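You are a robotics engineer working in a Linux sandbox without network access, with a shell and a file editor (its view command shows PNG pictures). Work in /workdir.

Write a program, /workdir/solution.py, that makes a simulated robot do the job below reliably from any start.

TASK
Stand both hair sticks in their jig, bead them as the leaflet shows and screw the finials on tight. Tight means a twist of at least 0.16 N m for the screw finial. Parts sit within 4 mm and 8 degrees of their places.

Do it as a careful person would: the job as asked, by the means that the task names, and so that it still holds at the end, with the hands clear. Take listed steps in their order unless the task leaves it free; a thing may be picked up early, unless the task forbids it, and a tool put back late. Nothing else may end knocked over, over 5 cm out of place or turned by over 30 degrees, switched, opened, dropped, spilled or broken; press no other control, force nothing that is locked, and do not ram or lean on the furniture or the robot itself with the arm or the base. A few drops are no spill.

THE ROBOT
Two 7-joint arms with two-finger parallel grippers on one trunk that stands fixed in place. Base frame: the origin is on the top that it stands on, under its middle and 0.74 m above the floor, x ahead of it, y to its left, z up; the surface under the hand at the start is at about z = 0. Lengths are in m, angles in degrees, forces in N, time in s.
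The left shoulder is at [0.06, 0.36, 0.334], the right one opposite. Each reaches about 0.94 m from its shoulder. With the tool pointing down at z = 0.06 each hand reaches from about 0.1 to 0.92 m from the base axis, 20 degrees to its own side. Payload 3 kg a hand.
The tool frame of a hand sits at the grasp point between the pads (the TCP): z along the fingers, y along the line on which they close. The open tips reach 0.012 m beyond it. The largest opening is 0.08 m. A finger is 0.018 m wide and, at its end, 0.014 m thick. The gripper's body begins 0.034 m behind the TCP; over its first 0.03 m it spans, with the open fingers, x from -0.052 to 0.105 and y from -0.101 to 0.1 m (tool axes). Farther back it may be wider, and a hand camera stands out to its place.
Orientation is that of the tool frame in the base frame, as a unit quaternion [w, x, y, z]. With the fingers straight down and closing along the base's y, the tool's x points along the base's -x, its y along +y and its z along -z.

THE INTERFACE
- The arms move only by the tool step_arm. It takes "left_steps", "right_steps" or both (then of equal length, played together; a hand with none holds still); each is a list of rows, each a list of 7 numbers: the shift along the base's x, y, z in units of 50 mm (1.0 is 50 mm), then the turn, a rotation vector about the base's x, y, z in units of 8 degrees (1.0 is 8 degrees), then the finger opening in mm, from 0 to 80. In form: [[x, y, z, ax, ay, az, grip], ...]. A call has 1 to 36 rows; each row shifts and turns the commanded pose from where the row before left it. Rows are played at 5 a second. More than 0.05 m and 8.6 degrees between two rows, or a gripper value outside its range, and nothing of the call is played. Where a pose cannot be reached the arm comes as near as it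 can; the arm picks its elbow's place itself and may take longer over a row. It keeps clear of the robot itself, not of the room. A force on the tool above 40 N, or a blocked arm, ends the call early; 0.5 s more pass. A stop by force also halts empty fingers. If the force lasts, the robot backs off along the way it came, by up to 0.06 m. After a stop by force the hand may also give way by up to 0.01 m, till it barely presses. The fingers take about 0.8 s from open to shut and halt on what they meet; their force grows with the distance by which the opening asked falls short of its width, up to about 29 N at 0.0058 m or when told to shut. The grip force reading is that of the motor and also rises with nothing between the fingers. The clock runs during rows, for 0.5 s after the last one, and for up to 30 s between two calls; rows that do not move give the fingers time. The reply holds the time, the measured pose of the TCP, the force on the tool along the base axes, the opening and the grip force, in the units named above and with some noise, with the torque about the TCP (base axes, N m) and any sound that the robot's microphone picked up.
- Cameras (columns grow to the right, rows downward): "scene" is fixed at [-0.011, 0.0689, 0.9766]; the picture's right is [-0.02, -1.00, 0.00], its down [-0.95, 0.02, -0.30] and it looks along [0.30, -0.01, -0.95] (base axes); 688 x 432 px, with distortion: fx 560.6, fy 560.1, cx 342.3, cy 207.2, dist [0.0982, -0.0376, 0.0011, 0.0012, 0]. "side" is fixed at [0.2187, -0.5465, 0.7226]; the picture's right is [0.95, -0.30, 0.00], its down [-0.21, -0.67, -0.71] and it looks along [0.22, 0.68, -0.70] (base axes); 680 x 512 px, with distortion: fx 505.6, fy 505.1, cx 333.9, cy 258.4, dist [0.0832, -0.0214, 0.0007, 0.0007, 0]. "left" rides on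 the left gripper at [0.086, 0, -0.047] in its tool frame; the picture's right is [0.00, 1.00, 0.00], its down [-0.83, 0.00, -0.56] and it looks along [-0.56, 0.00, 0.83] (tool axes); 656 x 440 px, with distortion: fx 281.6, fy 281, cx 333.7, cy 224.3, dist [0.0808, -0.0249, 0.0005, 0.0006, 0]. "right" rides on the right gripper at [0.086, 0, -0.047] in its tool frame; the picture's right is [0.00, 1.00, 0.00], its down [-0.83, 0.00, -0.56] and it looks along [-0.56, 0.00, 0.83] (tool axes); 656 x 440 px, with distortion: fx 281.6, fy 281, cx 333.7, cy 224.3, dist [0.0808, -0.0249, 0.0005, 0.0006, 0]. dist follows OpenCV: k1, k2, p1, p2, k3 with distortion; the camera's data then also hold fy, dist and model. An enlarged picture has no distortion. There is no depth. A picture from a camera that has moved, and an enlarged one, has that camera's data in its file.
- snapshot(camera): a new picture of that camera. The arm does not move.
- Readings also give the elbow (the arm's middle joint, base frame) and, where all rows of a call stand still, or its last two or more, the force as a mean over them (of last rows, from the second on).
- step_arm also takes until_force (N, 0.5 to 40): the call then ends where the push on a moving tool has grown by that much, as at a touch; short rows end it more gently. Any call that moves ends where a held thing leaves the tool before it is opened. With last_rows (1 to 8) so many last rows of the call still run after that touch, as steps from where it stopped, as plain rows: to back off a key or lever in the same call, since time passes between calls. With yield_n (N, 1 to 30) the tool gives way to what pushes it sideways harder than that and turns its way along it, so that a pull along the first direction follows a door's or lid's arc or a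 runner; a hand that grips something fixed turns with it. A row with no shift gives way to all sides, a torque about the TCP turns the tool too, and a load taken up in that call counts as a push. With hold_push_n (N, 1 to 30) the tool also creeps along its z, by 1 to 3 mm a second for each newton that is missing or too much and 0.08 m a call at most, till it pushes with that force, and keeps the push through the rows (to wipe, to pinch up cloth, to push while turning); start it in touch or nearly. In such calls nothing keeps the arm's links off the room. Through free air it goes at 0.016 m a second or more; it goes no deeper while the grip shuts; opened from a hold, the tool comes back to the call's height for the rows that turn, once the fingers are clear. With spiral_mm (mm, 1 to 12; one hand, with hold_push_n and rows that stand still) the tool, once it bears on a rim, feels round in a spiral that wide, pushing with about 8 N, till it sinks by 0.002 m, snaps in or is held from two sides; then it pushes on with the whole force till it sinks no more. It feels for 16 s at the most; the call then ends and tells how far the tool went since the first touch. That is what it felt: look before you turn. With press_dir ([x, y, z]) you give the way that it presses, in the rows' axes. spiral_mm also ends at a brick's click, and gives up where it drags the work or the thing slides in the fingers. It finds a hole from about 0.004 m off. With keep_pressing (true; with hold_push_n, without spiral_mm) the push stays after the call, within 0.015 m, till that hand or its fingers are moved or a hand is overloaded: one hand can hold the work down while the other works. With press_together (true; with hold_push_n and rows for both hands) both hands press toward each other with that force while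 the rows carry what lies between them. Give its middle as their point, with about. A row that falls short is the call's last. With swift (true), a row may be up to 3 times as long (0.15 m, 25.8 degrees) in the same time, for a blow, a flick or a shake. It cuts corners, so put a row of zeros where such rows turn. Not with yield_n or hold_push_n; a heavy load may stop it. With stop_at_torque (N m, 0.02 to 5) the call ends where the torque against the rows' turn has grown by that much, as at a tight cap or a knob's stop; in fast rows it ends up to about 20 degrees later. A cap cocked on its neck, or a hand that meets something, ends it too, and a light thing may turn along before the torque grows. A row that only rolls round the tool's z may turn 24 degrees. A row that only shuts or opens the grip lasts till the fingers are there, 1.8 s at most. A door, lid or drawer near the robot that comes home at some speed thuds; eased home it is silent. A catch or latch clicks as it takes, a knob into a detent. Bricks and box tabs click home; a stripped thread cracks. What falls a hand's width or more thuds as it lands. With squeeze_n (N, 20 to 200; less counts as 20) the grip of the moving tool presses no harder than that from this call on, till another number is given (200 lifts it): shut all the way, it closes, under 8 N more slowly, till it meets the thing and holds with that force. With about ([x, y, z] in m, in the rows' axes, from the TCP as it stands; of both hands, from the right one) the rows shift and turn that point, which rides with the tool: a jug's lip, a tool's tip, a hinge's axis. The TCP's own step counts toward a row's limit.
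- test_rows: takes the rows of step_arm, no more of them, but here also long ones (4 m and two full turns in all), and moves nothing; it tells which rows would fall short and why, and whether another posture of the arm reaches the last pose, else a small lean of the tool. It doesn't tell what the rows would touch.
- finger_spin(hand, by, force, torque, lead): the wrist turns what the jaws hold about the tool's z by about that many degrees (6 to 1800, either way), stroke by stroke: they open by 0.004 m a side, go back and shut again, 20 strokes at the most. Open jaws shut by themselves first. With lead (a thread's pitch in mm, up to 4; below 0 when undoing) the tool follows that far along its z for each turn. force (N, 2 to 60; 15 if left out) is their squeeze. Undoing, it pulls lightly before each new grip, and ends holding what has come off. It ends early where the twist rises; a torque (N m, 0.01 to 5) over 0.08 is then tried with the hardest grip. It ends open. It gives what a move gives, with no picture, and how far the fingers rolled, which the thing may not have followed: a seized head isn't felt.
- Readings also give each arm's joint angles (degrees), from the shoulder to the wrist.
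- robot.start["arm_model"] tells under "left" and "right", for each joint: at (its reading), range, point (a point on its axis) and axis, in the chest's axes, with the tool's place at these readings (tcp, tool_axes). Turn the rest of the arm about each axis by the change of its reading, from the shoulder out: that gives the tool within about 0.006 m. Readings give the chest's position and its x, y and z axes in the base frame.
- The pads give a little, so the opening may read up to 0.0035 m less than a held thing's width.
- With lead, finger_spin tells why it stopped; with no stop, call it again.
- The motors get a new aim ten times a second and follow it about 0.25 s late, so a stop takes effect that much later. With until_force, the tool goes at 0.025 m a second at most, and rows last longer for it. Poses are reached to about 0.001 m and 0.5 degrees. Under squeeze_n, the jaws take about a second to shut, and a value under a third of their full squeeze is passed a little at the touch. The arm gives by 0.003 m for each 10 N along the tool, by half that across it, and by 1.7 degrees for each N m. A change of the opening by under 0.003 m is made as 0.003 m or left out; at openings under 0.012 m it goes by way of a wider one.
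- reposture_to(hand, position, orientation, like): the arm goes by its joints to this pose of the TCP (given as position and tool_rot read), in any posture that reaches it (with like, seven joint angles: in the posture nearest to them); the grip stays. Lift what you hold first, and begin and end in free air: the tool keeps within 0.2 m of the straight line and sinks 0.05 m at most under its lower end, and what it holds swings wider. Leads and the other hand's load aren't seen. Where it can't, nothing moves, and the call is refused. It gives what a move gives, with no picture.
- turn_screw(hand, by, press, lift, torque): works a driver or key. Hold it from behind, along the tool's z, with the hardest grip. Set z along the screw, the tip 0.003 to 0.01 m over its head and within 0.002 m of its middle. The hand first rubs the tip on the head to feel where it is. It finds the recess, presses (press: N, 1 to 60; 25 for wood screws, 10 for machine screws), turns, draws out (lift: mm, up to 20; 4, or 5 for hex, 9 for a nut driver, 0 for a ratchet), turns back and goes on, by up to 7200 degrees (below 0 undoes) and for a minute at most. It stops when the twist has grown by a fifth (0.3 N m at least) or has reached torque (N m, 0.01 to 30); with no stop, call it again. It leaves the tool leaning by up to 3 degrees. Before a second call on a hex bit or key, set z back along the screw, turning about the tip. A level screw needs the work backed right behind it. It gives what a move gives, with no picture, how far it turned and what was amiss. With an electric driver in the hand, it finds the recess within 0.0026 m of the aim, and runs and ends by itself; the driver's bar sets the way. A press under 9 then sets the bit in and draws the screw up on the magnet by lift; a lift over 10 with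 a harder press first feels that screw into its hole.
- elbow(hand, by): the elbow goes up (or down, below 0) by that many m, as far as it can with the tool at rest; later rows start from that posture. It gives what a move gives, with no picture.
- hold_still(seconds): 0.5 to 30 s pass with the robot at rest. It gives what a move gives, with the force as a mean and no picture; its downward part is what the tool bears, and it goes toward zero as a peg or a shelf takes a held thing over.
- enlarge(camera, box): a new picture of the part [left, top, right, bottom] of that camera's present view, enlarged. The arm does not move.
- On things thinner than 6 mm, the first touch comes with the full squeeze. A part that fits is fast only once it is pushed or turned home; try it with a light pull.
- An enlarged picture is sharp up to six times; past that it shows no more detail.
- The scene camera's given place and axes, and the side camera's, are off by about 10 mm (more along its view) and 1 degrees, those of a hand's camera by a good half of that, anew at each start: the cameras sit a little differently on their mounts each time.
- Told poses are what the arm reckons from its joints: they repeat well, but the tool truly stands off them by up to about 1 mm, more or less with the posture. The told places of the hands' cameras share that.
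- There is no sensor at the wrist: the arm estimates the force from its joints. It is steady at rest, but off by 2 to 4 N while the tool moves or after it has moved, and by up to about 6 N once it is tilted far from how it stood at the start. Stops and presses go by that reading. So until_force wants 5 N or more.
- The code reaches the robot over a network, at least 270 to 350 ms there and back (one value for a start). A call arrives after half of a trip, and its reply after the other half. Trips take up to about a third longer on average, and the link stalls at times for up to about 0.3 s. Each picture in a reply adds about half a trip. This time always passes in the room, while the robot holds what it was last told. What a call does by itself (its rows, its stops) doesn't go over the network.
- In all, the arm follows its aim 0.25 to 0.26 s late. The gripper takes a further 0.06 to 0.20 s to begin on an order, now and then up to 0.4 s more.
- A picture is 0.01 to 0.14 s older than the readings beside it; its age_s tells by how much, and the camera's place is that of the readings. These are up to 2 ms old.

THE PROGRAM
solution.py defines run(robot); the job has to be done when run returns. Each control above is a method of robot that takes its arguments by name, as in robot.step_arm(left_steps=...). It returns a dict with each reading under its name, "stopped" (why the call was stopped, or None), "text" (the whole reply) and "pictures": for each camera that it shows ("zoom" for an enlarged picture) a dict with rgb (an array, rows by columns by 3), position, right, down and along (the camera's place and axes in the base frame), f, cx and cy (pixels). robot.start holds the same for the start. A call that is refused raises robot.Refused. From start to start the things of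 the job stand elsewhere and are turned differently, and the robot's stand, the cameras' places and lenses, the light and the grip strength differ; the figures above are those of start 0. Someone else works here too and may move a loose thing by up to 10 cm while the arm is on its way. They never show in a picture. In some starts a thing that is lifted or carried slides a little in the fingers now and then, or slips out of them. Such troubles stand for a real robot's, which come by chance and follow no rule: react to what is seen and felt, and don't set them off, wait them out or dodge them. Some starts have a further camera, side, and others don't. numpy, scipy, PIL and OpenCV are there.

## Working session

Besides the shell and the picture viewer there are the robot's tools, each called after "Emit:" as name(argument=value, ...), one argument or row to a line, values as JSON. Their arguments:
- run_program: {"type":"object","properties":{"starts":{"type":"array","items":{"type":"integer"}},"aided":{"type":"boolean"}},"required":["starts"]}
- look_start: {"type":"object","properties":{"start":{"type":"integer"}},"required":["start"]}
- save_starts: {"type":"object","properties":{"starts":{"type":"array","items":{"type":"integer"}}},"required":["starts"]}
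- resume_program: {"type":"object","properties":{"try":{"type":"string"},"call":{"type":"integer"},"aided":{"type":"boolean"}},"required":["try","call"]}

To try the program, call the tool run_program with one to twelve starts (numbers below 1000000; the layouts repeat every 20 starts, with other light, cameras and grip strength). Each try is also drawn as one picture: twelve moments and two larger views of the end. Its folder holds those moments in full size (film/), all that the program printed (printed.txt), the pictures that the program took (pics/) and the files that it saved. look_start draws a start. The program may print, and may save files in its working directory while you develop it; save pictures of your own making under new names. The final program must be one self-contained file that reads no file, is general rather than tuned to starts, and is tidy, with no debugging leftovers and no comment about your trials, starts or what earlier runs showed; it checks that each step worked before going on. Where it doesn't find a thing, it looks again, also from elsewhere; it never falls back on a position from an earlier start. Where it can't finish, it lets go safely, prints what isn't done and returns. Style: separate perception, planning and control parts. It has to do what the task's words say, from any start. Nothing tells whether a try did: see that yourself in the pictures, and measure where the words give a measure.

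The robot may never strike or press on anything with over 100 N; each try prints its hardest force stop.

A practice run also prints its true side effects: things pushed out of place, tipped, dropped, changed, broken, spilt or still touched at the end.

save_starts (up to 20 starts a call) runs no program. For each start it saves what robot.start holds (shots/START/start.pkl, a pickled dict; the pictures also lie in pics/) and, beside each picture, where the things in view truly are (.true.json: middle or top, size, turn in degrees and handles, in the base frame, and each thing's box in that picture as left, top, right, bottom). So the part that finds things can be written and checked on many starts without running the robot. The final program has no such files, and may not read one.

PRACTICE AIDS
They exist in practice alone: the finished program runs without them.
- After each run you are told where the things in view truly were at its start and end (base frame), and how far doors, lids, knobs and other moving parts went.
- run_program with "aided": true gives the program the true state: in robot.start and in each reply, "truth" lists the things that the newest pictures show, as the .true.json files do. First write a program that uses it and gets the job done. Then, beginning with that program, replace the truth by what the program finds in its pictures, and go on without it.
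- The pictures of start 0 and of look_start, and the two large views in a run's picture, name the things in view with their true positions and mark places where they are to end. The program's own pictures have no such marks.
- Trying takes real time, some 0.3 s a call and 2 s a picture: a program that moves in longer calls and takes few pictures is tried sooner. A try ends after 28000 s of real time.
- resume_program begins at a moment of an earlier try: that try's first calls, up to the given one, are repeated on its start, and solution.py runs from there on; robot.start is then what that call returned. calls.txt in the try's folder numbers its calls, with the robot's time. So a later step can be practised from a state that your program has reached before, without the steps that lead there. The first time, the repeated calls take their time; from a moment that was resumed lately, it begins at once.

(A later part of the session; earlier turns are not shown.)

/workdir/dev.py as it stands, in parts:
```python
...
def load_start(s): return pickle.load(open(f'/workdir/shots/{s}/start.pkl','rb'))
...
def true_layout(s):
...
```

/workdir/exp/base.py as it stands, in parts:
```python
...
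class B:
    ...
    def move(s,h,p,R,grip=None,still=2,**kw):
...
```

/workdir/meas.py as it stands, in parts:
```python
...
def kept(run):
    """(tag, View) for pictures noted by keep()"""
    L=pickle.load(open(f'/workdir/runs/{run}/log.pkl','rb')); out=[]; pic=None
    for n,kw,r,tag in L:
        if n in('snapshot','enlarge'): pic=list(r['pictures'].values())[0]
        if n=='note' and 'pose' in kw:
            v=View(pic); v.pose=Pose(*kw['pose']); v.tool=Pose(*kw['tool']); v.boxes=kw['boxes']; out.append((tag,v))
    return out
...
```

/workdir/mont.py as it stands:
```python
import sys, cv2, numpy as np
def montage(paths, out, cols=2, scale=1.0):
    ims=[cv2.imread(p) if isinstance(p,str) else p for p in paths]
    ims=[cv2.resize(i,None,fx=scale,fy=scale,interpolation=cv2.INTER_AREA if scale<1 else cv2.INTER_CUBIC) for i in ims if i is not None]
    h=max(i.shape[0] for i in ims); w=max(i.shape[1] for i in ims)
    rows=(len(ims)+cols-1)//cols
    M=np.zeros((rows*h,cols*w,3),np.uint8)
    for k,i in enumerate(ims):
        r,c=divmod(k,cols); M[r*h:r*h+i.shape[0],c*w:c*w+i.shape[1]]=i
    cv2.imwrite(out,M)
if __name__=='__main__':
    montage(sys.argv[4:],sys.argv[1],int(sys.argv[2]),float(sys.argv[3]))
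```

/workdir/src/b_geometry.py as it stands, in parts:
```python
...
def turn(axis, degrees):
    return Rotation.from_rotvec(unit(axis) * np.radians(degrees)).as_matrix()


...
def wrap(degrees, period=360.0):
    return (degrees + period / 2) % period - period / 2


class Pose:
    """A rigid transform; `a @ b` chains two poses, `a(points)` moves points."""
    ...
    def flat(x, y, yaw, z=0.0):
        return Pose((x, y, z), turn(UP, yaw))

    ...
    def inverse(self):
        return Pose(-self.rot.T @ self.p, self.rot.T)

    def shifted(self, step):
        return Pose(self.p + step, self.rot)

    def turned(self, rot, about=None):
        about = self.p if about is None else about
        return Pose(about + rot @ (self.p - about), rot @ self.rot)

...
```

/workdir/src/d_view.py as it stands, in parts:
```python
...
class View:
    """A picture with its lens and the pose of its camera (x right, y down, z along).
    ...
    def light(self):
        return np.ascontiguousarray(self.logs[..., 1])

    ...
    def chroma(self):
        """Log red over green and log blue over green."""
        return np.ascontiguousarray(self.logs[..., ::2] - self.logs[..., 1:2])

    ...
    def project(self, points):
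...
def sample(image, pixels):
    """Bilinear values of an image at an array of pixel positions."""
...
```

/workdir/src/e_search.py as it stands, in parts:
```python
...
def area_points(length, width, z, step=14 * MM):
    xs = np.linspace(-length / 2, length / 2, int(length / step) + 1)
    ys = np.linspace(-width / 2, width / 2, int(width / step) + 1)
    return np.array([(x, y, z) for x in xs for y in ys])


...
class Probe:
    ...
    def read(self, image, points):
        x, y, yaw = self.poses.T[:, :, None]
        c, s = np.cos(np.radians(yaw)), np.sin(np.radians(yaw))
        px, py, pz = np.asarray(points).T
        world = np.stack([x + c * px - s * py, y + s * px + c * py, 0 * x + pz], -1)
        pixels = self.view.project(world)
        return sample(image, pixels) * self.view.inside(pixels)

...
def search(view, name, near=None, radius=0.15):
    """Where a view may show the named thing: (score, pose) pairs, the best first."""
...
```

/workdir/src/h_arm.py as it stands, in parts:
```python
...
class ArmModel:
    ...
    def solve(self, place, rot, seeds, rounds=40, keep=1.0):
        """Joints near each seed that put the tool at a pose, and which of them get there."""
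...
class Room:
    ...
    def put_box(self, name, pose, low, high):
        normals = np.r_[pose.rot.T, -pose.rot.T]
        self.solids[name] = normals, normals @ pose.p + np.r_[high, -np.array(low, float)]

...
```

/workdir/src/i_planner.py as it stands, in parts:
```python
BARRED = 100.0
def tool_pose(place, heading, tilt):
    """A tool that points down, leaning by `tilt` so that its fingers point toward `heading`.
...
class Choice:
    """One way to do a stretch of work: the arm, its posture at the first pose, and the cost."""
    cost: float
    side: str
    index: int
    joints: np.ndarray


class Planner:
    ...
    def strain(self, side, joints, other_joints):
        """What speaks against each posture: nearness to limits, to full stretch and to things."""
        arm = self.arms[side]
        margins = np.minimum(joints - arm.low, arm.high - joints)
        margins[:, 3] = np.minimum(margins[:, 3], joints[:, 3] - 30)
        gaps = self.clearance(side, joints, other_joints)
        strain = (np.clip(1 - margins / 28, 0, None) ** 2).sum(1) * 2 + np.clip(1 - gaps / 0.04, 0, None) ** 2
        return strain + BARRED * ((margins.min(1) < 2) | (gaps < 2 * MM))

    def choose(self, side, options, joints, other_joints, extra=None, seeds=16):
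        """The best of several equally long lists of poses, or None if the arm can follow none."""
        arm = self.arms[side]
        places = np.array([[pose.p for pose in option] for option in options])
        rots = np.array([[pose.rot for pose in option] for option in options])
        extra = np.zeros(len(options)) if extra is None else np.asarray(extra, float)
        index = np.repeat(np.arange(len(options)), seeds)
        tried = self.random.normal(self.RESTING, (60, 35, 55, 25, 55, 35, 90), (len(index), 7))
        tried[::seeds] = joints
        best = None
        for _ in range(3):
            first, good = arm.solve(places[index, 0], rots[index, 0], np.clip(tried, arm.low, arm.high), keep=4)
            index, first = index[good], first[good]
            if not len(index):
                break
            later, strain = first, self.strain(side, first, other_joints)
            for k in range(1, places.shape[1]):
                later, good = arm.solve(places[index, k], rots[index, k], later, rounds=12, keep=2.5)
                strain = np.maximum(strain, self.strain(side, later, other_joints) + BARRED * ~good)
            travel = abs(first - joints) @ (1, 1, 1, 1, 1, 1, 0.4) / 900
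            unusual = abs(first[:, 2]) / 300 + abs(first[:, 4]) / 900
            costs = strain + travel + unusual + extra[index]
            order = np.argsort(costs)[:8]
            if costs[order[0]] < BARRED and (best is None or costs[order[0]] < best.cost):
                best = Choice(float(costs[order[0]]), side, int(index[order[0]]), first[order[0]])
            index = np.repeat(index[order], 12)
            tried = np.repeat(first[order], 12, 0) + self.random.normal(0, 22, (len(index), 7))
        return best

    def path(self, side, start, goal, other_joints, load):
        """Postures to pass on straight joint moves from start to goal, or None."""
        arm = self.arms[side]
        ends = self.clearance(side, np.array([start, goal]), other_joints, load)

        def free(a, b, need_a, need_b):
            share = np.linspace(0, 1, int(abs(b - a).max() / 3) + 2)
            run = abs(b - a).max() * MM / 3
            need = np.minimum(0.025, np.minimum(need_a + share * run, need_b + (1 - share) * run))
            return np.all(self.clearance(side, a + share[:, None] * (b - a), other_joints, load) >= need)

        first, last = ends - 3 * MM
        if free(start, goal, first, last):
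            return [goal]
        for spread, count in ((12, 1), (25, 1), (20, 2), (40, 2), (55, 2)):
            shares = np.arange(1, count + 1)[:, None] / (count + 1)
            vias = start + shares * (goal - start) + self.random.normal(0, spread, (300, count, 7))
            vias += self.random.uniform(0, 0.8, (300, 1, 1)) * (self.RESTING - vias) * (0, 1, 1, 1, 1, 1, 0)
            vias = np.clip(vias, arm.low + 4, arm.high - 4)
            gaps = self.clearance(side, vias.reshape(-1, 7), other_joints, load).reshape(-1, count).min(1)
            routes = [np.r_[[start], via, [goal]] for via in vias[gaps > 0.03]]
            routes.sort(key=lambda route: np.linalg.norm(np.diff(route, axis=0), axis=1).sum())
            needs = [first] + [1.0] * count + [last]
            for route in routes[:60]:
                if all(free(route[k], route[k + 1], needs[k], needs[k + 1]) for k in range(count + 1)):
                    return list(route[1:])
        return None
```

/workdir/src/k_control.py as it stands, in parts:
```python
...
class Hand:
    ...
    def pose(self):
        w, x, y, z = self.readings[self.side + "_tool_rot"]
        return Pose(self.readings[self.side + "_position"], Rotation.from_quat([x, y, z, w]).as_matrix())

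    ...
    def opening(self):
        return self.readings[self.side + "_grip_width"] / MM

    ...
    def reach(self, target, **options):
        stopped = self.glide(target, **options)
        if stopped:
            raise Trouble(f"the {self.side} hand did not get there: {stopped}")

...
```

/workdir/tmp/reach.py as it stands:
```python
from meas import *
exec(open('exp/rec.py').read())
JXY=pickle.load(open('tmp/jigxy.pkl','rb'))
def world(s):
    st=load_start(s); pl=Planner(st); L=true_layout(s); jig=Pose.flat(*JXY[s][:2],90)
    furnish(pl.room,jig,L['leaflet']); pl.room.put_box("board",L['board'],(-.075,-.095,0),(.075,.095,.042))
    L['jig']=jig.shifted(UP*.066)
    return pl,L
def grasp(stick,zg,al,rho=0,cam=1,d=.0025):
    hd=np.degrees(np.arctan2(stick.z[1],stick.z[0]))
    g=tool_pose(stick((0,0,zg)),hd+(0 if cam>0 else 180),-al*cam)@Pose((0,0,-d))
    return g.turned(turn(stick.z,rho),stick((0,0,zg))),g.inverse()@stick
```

```bash
cd /workdir
python3 - <<'E'
import re
s=open('src/i_planner.py').read()
a=s.index('    def choose(self'); b=s.index('    def path(self')
new='''    def rate(self, side, options, joints, other_joints, seeds=14):
        """For each of several equally long lists of poses: the best way for an arm to follow it."""
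        arm = self.arms[side]
        places = np.array([[pose.p for pose in option] for option in options])
        rots = np.array([[pose.rot for pose in option] for option in options])
        best = [Choice(BARRED * 9, self.RESTING) for _ in options]
        index = np.repeat(np.arange(len(options)), seeds)
        tried = self.random.normal(self.RESTING, (60, 35, 55, 25, 55, 35, 90), (len(index), 7))
        tried[::seeds] = joints
        for spread in (30, 15, 0):
            first, good = arm.solve(places[index, 0], rots[index, 0], np.clip(tried, arm.low, arm.high), keep=4)
            index, first = index[good], first[good]
            if not len(index):
                break
            later, strain = first, self.strain(side, first, other_joints)
            for k in range(1, places.shape[1]):
                later, good = arm.solve(places[index, k], rots[index, k], later, rounds=12, keep=2.5)
                strain = np.maximum(strain, self.strain(side, later, other_joints) + BARRED * ~good)
            travel = abs(first - joints) @ (1, 1, 1, 1, 1, 1, 0.4) / 900
            unusual = abs(first[:, 2]) / 300 + abs(first[:, 4]) / 900
            for k, cost, posture in zip(index, strain + travel + unusual, first):
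                if cost < best[k].cost:
                    best[k] = Choice(float(cost), posture)
            index = np.repeat(np.unique(index), seeds)
            tried = np.array([best[k].joints for k in index]) + self.random.normal(0, spread, (len(index), 7))
        return best

'''
s=s[:a]+new+s[b:]
s=s.replace('''    """One way to do a stretch of work: the arm, its posture at the first pose, and the cost."""
    cost: float
    side: str
    index: int
    joints: np.ndarray''','''    """An arm's posture at the start of a stretch of work, and what speaks against it."""
    cost: float
    joints: np.ndarray''')
s=s.replace("np.clip(1 - gaps / 0.04, 0, None) ** 2","3 * np.clip(1 - gaps / 0.03, 0, None) ** 2")
open('src/i_planner.py','w').write(s)
E
cat > tmp/st.py <<'E'
exec(open('tmp/reach.py').read())
import time
def held_for(al): 
    st=LYING_STICKS[0]; g=tool_pose(st((0,0,.076)),0,-al)@Pose((0,0,-.0025)); return g.inverse()@st
def table(pl,L,alphas=(30,24,18),depths=(.055,.03)):
    R=pl.RESTING; out={}
    sticks=[L['rest']@p for p in LYING_STICKS]; slots=[L['jig']@Pose((s*.04,0,0)) for s in(1,-1)]
    pl.room.put_box('rest',L['rest'],(-.075,-.05,0),(.075,.05,.023))
    for side in SIDES:
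        keys=[(k,al,rho) for k in(0,1) for al in alphas for rho in(0,-10,10)]
        opts=[]
        for k,al,rho in keys:
            g=(sticks[k]@Pose.flat(0,0,rho))@held_for(al).inverse(); opts.append([g.shifted(UP*.09),g])
        for key,c in zip(keys,pl.rate(side,opts,R,R)): out[('pick',side)+key]=c.cost
        for j in(0,1):
          for occ in(0,1):
            if occ: pl.room.put_box('s',slots[1-j],(-.006,-.006,0),(.006,.006,.13))
            keys=[(j,occ,al,fl,d) for al in alphas for fl in(0,180) for d in depths]; opts=[]
            for _,_,al,fl,d in keys:
                g=(slots[j]@Pose.flat(0,0,fl))@held_for(al).inverse(); e=g.shifted(-UP*d); opts.append([g.shifted(UP*.03),g,e,e.shifted(-e.z*.035)])
            for key,c in zip(keys,pl.rate(side,opts,R,R)): out[('put',side)+key]=c.cost
            pl.room.solids.pop('s',None)
    return out
def best(out,alphas=(30,24,18),depths=(.055,.03)):
    def one(k,j,occ):
        return min((out['pick',side,k,al,rho]+out['put',side,j,occ,al,fl,d]+(30-al)*.15+abs(rho)*.04+(.055-d)*30,side,al,rho,fl,d,round(out['pick',side,k,al,rho],1),round(out['put',side,j,occ,al,fl,d],1)) for side in SIDES for al in alphas for rho in(0,-10,10) for fl in(0,180) for d in depths)
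    return min(((one(k,j,0)[0]+one(1-k,1-j,1)[0],k,j,one(k,j,0)[1:],one(1-k,1-j,1)[1:]) for k in(0,1) for j in(0,1)))
E
for h in 0 1; do python3 - $h > tmp/o$h.txt <<'E' &
import sys
exec(open('tmp/st.py').read())
for s in range(int(sys.argv[1]),20,2):
    t=time.time(); pl,L=world(s); b=best(table(pl,L)); print(s,round(b[0],1),*b[1:],round(time.time()-t),flush=True)
E
done; wait; cat tmp/o0.txt tmp/o1.txt | sort -n; df -h /workdir | tail -1; ls runs/011_start2/pics | head -12; nproc
```

```text
0 5.1 0 0 ('right', 30, 0, 180, 0.03, 1.2, 0.3) ('right', 30, 0, 180, 0.03, 1.4, 0.6) 3
1 4.7 0 0 ('right', 30, 0, 180, 0.03, 1.1, 0.3) ('right', 30, 0, 180, 0.03, 1.1, 0.6) 3
2 4.3 1 0 ('left', 30, 0, 180, 0.03, 0.9, 0.3) ('right', 30, 0, 180, 0.03, 1.0, 0.6) 3
3 5.5 0 0 ('right', 30, 0, 180, 0.03, 1.0, 0.3) ('right', 30, 10, 180, 0.03, 1.6, 0.6) 3
4 108.5 0 1 ('right', 30, -10, 180, 0.03, 1.7, 0.9) ('right', 30, 0, 180, 0.03, 1.0, 103.0) 3
5 113.3 1 0 ('left', 30, 0, 180, 0.03, 3.4, 1.9) ('right', 30, 0, 180, 0.03, 105.6, 0.9) 3
6 4.7 0 1 ('left', 30, 0, 180, 0.03, 1.1, 0.3) ('left', 30, 0, 180, 0.055, 1.1, 1.4) 2
7 4.4 1 0 ('right', 30, 0, 180, 0.03, 1.0, 0.3) ('right', 30, 0, 180, 0.055, 1.0, 1.4) 3
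8 4.6 0 1 ('right', 30, 0, 180, 0.03, 1.1, 0.3) ('right', 30, 0, 180, 0.03, 1.1, 0.6) 4
9 5.4 0 0 ('right', 30, -10, 180, 0.03, 1.6, 0.3) ('right', 30, 0, 180, 0.03, 1.0, 0.6) 3
10 10.2 1 1 ('left', 30, 0, 0, 0.03, 1.8, 3.6) ('right', 30, 0, 180, 0.03, 1.3, 2.1) 3
11 4.9 0 0 ('right', 30, 0, 180, 0.03, 1.2, 0.4) ('right', 30, 0, 180, 0.03, 1.1, 0.6) 3
12 5.1 0 1 ('left', 30, 0, 180, 0.03, 1.4, 0.3) ('left', 30, 0, 180, 0.055, 1.2, 1.4) 2
13 5.7 0 0 ('right', 30, -10, 180, 0.03, 1.8, 0.3) ('right', 30, 0, 180, 0.03, 1.1, 0.6) 3
14 4.9 0 0 ('right', 30, 0, 180, 0.03, 1.1, 0.3) ('right', 30, 0, 180, 0.03, 1.3, 0.6) 3
15 9.3 1 0 ('left', 30, 0, 180, 0.03, 0.8, 1.2) ('left', 18, -10, 180, 0.03, 2.6, 0.9) 3
16 4.5 0 0 ('right', 30, 0, 180, 0.03, 1.0, 0.3) ('right', 30, 0, 180, 0.03, 1.0, 0.6) 4
17 213.6 0 1 ('right', 30, 0, 180, 0.03, 105.2, 0.3) ('right', 30, 0, 180, 0.03, 105.9, 0.7) 3
18 4.9 0 0 ('right', 30, 0, 180, 0.03, 1.2, 0.3) ('right', 30, 0, 180, 0.03, 1.3, 0.6) 3
19 5.2 0 0 ('left', 30, 0, 180, 0.03, 1.1, 0.3) ('left', 30, 0, 180, 0.03, 1.6, 0.6) 3
/dev/vda        252G  2.1G   80G   3% /
000_left.json
000_left.png
000_right.json
000_right.png
000_scene.json
000_scene.png
000_side.json
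000_side.png
009_zoom.json
009_zoom.png
010_zoom.json
010_zoom.png
2
```

```bash
cd /workdir; python3 - <<'E'
exec(open('tmp/st.py').read())
import matplotlib; matplotlib.use('Agg')
for s in (4,5,17,10,15):
    pl,L=world(s); o=table(pl,L,alphas=(30,24,18,10,0)); print('layout',s)
    for side in SIDES:
        for k in(0,1): print(' pick',side,k,[round(min(o['pick',side,k,al,r] for r in(0,-10,10)),1) for al in(30,24,18,10,0)],end='')
        print()
        for j in(0,1):
            for occ in (0,1): print(' put',side[0],j,occ,[round(min(o['put',side,j,occ,al,f,d] for f in(0,180) for d in(.055,.03)),1) for al in(30,24,18,10,0)],end='')
        print()
E
```

```text
Traceback (most recent call last):
  File "<stdin>", line 2, in <module>
ModuleNotFoundError: No module named 'matplotlib'
```

```bash
cd /workdir; python3 - <<'E'
exec(open('tmp/st.py').read())
for s in (4,5,17,10,15):
    pl,L=world(s); o=table(pl,L,alphas=(30,24,18,10,0)); print('layout',s)
    for side in SIDES:
        for k in(0,1): print(' pick',side,k,[round(min(o['pick',side,k,al,r] for r in(0,-10,10))) for al in(30,24,18,10,0)],end='')
        print()
        for j in(0,1):
            for occ in (0,1): print(' put',side[0],j,occ,[round(min(o['put',side,j,occ,al,f,d] for f in(0,180) for d in(.055,.03))) for al in(30,24,18,10,0)],end='')
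        print()
E
python3 - <<'E'
from dev import *
montage([f'shots/{s}/pics/000_scene.png' for s in (4,5,17,10)],'tmp/m.png',cols=2)
E
```

```text
layout 4
 pick left 0 [110, 900, 118, 900, 900] pick left 1 [111, 113, 230, 105, 5]
 put l 0 0 [103, 106, 108, 109, 111] put l 0 1 [103, 105, 107, 109, 110] put l 1 0 [1, 105, 107, 114, 131] put l 1 1 [1, 105, 107, 115, 132]
 pick right 0 [104, 2, 3, 2, 2] pick right 1 [1, 1, 1, 0, 0]
 put r 0 0 [103, 109, 118, 109, 111] put r 0 1 [103, 109, 118, 109, 110] put r 1 0 [1, 105, 107, 114, 131] put r 1 1 [1, 105, 107, 114, 132]
layout 5
 pick left 0 [106, 108, 113, 900, 900] pick left 1 [3, 5, 107, 900, 900]
 put l 0 0 [2, 107, 111, 111, 112] put l 0 1 [2, 107, 111, 111, 112] put l 1 0 [1, 105, 111, 123, 139] put l 1 1 [2, 105, 111, 123, 139]
 pick right 0 [106, 3, 1, 1, 103] pick right 1 [104, 2, 1, 1, 1]
 put r 0 0 [2, 107, 115, 125, 133] put r 0 1 [2, 107, 115, 124, 133] put r 1 0 [1, 105, 111, 123, 139] put r 1 1 [1, 105, 111, 123, 139]
layout 17
 pick left 0 [900, 900, 900, 900, 900] pick left 1 [108, 113, 900, 900, 4]
 put l 0 0 [1, 104, 110, 121, 112] put l 0 1 [1, 104, 110, 121, 112] put l 1 0 [0, 2, 107, 114, 118] put l 1 1 [1, 2, 107, 114, 119]
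 pick right 0 [104, 105, 104, 3, 3] pick right 1 [104, 105, 3, 2, 2]
 put r 0 0 [1, 104, 110, 121, 112] put r 0 1 [1, 104, 110, 121, 118] put r 1 0 [0, 2, 107, 114, 118] put r 1 1 [1, 2, 107, 114, 118]
layout 10
 pick left 0 [3, 118, 900, 213, 900] pick left 1 [2, 2, 2, 3, 900]
 put l 0 0 [2, 107, 115, 4, 106] put l 0 1 [2, 107, 115, 5, 106] put l 1 0 [4, 3, 105, 114, 124] put l 1 1 [4, 3, 105, 114, 124]
 pick right 0 [1, 1, 1, 1, 1] pick right 1 [1, 1, 1, 1, 1]
 put r 0 0 [2, 107, 115, 129, 109] put r 0 1 [2, 107, 115, 129, 109] put r 1 0 [105, 113, 107, 113, 124] put r 1 1 [105, 113, 105, 113, 124]
layout 15
 pick left 0 [104, 103, 3, 2, 2] pick left 1 [1, 0, 0, 0, 0]
 put l 0 0 [1, 3, 105, 106, 110] put l 0 1 [1, 3, 105, 106, 110] put l 1 0 [0, 0, 1, 3, 105] put l 1 1 [1, 0, 1, 3, 105]
 pick right 0 [104, 103, 3, 4, 3] pick right 1 [1, 1, 0, 1, 1]
 put r 0 0 [1, 3, 105, 106, 110] put r 0 1 [1, 3, 105, 106, 110] put r 1 0 [0, 0, 1, 3, 105] put r 1 1 [1, 0, 1, 3, 105]
```

View /workdir/tmp/m.png

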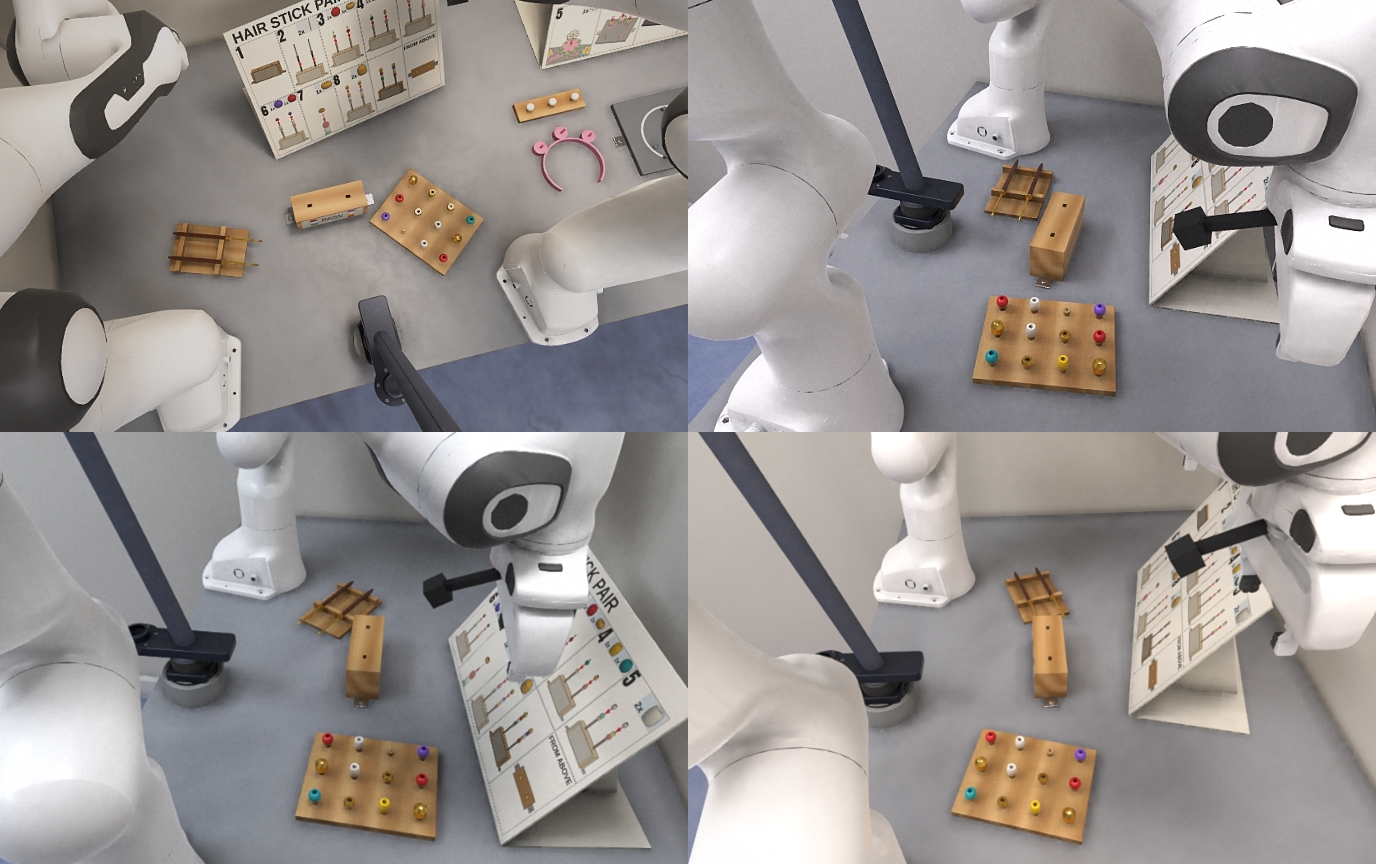

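```bash
cd /workdir; cat > tmp/st.py <<'E'
exec(open('tmp/reach.py').read())
import time
def held_for(zg,al,cam,rho):
    st=LYING_STICKS[0]; g=tool_pose(st((0,0,zg)),0 if cam>0 else 180,-al*cam)@Pose((0,0,-.0025))
    return g.turned(turn(st.z,rho),st((0,0,zg))).inverse()@st
G=[(zg,al,cam,rho) for zg in(.135,.165) for al,cam in((30,1),(15,1),(0,1),(0,-1),(45,1)) for rho in(0,-20,20) if al<45 or zg>.15]
def table(pl,L,depths=(.055,)):
    R=pl.RESTING; out={}
    sticks=[L['rest']@p for p in LYING_STICKS]; slots=[L['jig']@Pose((s*.04,0,0)) for s in(1,-1)]
    pl.room.put_box('rest',L['rest'],(-.075,-.05,0),(.075,.05,.023))
    for side in SIDES:
        keys=[(k,G_) for k in(0,1) for G_ in G]; opts=[]
        for k,G_ in keys:
            g=sticks[k]@held_for(*G_).inverse(); opts.append([g.shifted(UP*.09),g])
        for key,c in zip(keys,pl.rate(side,opts,R,R)): out[('pick',side)+key]=c.cost
        for j in(0,1):
            pl.room.put_box('s',slots[1-j],(-.006,-.006,0),(.006,.006,.13))
            keys=[(j,G_,fl,d) for G_ in G for fl in(0,180) for d in depths]; opts=[]
            for _,G_,fl,d in keys:
                g=(slots[j]@Pose.flat(0,0,fl))@held_for(*G_).inverse(); e=g.shifted(-UP*d); opts.append([g.shifted(UP*.03),g,e,e.shifted(-e.z*.035)])
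            for key,c in zip(keys,pl.rate(side,opts,R,R)): out[('put',side)+key]=c.cost
            pl.room.solids.pop('s',None)
    return out
def best(out,ok=lambda g:True,depths=(.055,)):
    def one(k,j):
        return min((out['pick',side,k,g]+out['put',side,j,g,fl,d]+abs(g[3])*.03,side[0],g,fl,round(out['pick',side,k,g],1),round(out['put',side,j,g,fl,d],1)) for side in SIDES for g in G if ok(g) for fl in(0,180) for d in depths)
    return min((round(one(0,j)[0]+one(1,1-j)[0],1),j,one(0,j)[1:],one(1,1-j)[1:]) for j in(0,1))
E
for h in 0 1; do python3 - $h > tmp/o$h.txt <<'E' &
import sys
exec(open('tmp/st.py').read())
for s in range(int(sys.argv[1]),20,2):
    t=time.time(); pl,L=world(s); o=table(pl,L); pickle.dump(o,open(f'tmp/tab{s}.pkl','wb')); print(s,*best(o),'| z165 rho0 a<=30',best(o,lambda g:g[0]>.15 and g[3]==0 and g[1]<40)[0],'z135',best(o,lambda g:g[0]<.15 and g[3]==0)[0],'a0',best(o,lambda g:g[1]==0)[0],flush=True)
E
done; wait; cat tmp/o0.txt tmp/o1.txt | sort -n
```

```text
0 2.2 1 ('r', (0.135, 15, 1, 0), 180, 0.7, 0.4) ('r', (0.135, 30, 1, 0), 180, 0.5, 0.6) | z165 rho0 a<=30 4.1 z135 2.2 a0 108.4
1 1.8 1 ('r', (0.135, 15, 1, 0), 180, 0.5, 0.3) ('r', (0.165, 15, 1, 0), 180, 0.7, 0.3) | z165 rho0 a<=30 3.3 z135 2.0 a0 106.8
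2 1.1 1 ('r', (0.165, 0, -1, 0), 180, 0.2, 0.3) ('l', (0.165, 15, 1, 0), 180, 0.2, 0.3) | z165 rho0 a<=30 1.1 z135 1.6 a0 1.2
3 4.0 0 ('l', (0.135, 30, 1, 0), 180, 0.8, 0.6) ('l', (0.165, 15, 1, 0), 180, 2.2, 0.3) | z165 rho0 a<=30 4.2 z135 4.3 a0 5.6
4 2.6 0 ('r', (0.135, 30, 1, 0), 180, 0.7, 0.7) ('r', (0.135, 30, 1, 0), 180, 0.5, 0.6) | z165 rho0 a<=30 108.2 z135 2.6 a0 219.4
5 219.3 1 ('r', (0.165, 15, 1, -20), 180, 109.1, 0.9) ('l', (0.135, 30, 1, 0), 180, 108.1, 0.6) | z165 rho0 a<=30 232.0 z135 219.7 a0 345.6
6 3.0 1 ('l', (0.135, 30, 1, 0), 180, 1.1, 0.6) ('l', (0.135, 15, 1, 0), 180, 0.9, 0.5) | z165 rho0 a<=30 3.7 z135 3.0 a0 107.6
7 2.2 0 ('r', (0.135, 15, 1, 0), 180, 1.2, 0.3) ('r', (0.165, 0, -1, 0), 180, 0.2, 0.4) | z165 rho0 a<=30 3.7 z135 2.4 a0 3.3
8 106.8 0 ('l', (0.135, 30, 1, 20), 180, 1.8, 0.3) ('r', (0.135, 15, 1, -20), 180, 103.1, 0.3) | z165 rho0 a<=30 213.5 z135 112.0 a0 220.3
9 7.1 1 ('l', (0.165, 15, 1, -20), 180, 2.0, 0.3) ('l', (0.165, 45, 1, 0), 180, 2.6, 1.6) | z165 rho0 a<=30 210.2 z135 211.6 a0 211.7
10 111.8 0 ('r', (0.135, 30, 1, 0), 180, 106.3, 0.6) ('l', (0.135, 30, 1, -20), 180, 2.2, 2.0) | z165 rho0 a<=30 219.1 z135 211.8 a0 223.6
11 1.6 0 ('r', (0.165, 15, 1, 0), 180, 0.5, 0.3) ('r', (0.165, 15, 1, 0), 180, 0.5, 0.3) | z165 rho0 a<=30 1.6 z135 2.2 a0 108.2
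12 4.4 0 ('l', (0.135, 15, 1, 0), 180, 1.6, 0.5) ('l', (0.135, 30, 1, 0), 180, 1.7, 0.6) | z165 rho0 a<=30 6.9 z135 4.4 a0 7.7
13 3.3 0 ('r', (0.135, 30, 1, 0), 180, 0.8, 0.6) ('r', (0.135, 15, 1, 0), 180, 0.5, 1.3) | z165 rho0 a<=30 105.6 z135 3.3 a0 110.4
14 2.7 0 ('r', (0.135, 15, 1, 0), 180, 0.8, 0.3) ('l', (0.165, 15, 1, -20), 180, 0.6, 0.3) | z165 rho0 a<=30 5.3 z135 2.8 a0 5.8
15 2.9 0 ('l', (0.165, 30, 1, 0), 180, 0.7, 0.6) ('l', (0.135, 15, 1, 0), 180, 1.2, 0.3) | z165 rho0 a<=30 3.5 z135 4.3 a0 4.1
16 5.3 1 ('l', (0.135, 15, 1, -20), 180, 2.6, 0.3) ('r', (0.135, 15, 1, 0), 180, 1.5, 0.3) | z165 rho0 a<=30 212.0 z135 106.1 a0 7.8
17 6.2 1 ('r', (0.165, 30, 1, 0), 180, 2.2, 0.6) ('r', (0.165, 30, 1, 20), 180, 2.4, 0.3) | z165 rho0 a<=30 110.8 z135 214.6 a0 428.0
18 4.8 0 ('r', (0.165, 15, 1, 20), 180, 0.6, 0.4) ('r', (0.135, 30, 1, 0), 180, 2.6, 0.6) | z165 rho0 a<=30 108.6 z135 5.6 a0 221.1
19 3.6 1 ('r', (0.135, 15, 1, 0), 180, 0.5, 0.3) ('r', (0.165, 0, -1, 20), 180, 1.8, 0.3) | z165 rho0 a<=30 108.8 z135 106.3 a0 3.9
```

```bash
cd /workdir
python3 - <<'E'
from meas import *
names=['red','white',None,'purple','finial','white','spacer','red','teal','spacer','yellow','finial']
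D={}
for s in range(20):
    st=load_start(s); L=true_layout(s)
    for cam,p in st['pictures'].items():
        v=View(p); F=search(v,'board')
        if F and F[0][0]>.85 and F[0][1].gap(L['board'])[0]<.04:
            b=F[0][1]
            if abs(wrap(b.yaw-L['board'].yaw))>90: b=b@Pose.flat(0,0,180)
            for n,pg in zip(names,PEGS):
                px=v.project(b(pg+UP*(.004 if n=='spacer' else .008)+np.array([(.004,0,0),(-.004,0,0),(0,.004,0),(0,-.004,0)])))
                D.setdefault(n,[]).append(np.r_[np.median(sample(v.chroma,px),0),np.median(sample(v.light,px))-np.median(sample(v.light,v.project(b(area_points(.14,.18,.012)))))])
        F=search(v,'rest')
        if F and F[0][0]>.85 and F[0][1].gap(L['rest'])[0]<.04:
            for k in LYING_STICKS:
                for n,zs in(('blade',np.linspace(.02,.1,9)),('rod',np.linspace(.155,.18,5))):
                    px=v.project((F[0][1]@k)(np.outer(zs,UP)))
                    D.setdefault(n,[]).append(np.r_[np.median(sample(v.chroma,px),0),np.median(sample(v.light,px))-np.median(v.light)])
for n,a in D.items(): a=np.array(a); print(n,len(a),np.median(a,0).round(2),a.std(0).round(2))
K=kept('011_start2')
for t,v in K:
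    if t=='peg':
        h,w=v.light.shape; c=v.chroma[h//2-40:h//2+40,w//2-50:w//2+50].reshape(-1,2); print(np.median(c,0).round(2),c.std(0).round(2))
E
```

```text
red 76 [ 1.09 -0.01 -0.84] [0.11 0.06 0.13]
white 76 [ 0.06 -0.08  0.25] [0.02 0.02 0.08]
None 38 [ 0.21 -0.34  0.06] [0.03 0.05 0.09]
purple 38 [ 0.33  0.64 -0.45] [0.02 0.07 0.08]
finial 76 [ 0.29 -0.81 -0.1 ] [0.04 0.09 0.12]
spacer 76 [ 0.27 -0.72 -0.18] [0.07 0.15 0.18]
teal 38 [-0.81 -0.   -0.02] [0.15 0.03 0.11]
yellow 38 [ 0.22 -1.12  0.05] [0.02 0.19 0.12]
blade 62 [ 0.42 -0.3  -1.04] [0.03 0.04 0.06]
rod 62 [ 0.11 -0.29 -0.2 ] [0.09 0.16 0.13]
[ 0.28 -0.88] [0.13 0.27]
[-0.98  0.03] [0.26 0.01]
[ 0.11 -0.14] [0.03 0.03]
[1.13 0.01] [0.18 0.05]
[ 0.3  -0.87] [0.12 0.22]
[ 0.27 -0.92] [0.1  0.24]
```

```bash
cd /workdir; python3 - <<'E'
from meas import *
K=kept('011_start2'); v=K[0][1]; L=true_layout(2)
stick=Pose((0.333945,0.21408355,0.026),np.array([np.cross(UP,[.3905,-.9206,0]),UP,[.3905,-.9206,0]]).T)@Pose((0,0,-.092))
zs=np.arange(0,160,1.)
for dx in(-12,12):
    px=v.project(stick(np.c_[0*zs+dx,0*zs-3.5,zs]*MM)); l=sample(v.light,px); d=np.diff(l); print([(int(zs[i]),round(float(d[i]),2)) for i in np.flatnonzero(abs(d)>.06)])
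import glob
for r in glob.glob('runs/*/log.pkl'):
    for n,kw,o,tag in [x for x in pickle.load(open(r,'rb')) if len(x)==4 and x[0]=='test_rows'][:40:7]: print(r,{k:(v if k!='pictures' else 0) for k,v in o.items() if k!='truth'})
E
grep -h -i "test_rows" -r exp/*.py | head -5; cat runs/011_start2/pics/010_zoom.json | head -c 600; grep -l -i "fall" runs/*/printed.txt
```

```text
[(0, -0.09), (1, 0.06), (2, 0.2), (14, 0.15), (15, 0.13), (23, -0.08), (24, -0.14), (25, -0.18), (28, 0.07), (85, -0.07), (86, -0.1), (87, -0.08), (88, -0.08), (90, -0.17), (92, 0.07), (93, 0.06), (94, 0.32), (95, 0.38), (96, 0.06), (104, -0.19)]
[(1, 0.08), (2, 0.06), (3, -0.08), (4, -0.1), (8, -0.11), (9, -0.09), (10, -0.1), (11, -0.1), (12, -0.18), (14, 0.84), (15, 0.1), (23, -0.1), (24, -0.49), (25, -0.33), (26, 0.1), (27, 0.09), (28, 0.08), (31, 0.07), (83, -0.08), (84, -0.1), (85, -0.12), (86, -0.11), (87, -0.1), (88, -0.21), (89, -0.13), (90, 0.13), (91, 0.11), (92, 0.14), (93, 0.11), (94, 0.41), (95, 0.5), (104, -0.25), (105, -0.07), (109, 0.06), (141, -0.11)]
runs/009_start13/log.pkl {'stopped': None, 'text': "right hand would fall short: row 14, 15, 16, 17, 18, 19, 20, 21, 22, 23, 24, 25, 26, 27, 28, 29, 30, 31, 32, 33, 34, 35 (row 14: the arm would meet the robot's body; short by 0.003 m and 0.0 degrees; no clear posture reaches the last pose from here)", 'right hand would fall short': "row 14, 15, 16, 17, 18, 19, 20, 21, 22, 23, 24, 25, 26, 27, 28, 29, 30, 31, 32, 33, 34, 35 (row 14: the arm would meet the robot's body; short by 0.003 m and 0.0 degrees; no clear posture reaches the last pose from here)", 'pictures': 0}
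    print(robot.test_rows(right_steps=[[0,0,-1,0,0,0,80],[20,0,0,0,0,0,80]]))
            t=robot.test_rows(right_steps=rows)['text']; print(hd,tilt,t[:420].replace('\n',' | '))
{"position": [0.2718, -0.3593, 0.65], "right": [-0.0026, 1.0, 0.0016], "down": [0.8263, 0.0013, 0.5632], "along": [0.5632, 0.0028, -0.8263], "f": 987.2, "cx": 408.9, "cy": -262.8, "age_s": 0.05}runs/004_start0/printed.txt
runs/009_start13/printed.txt
```

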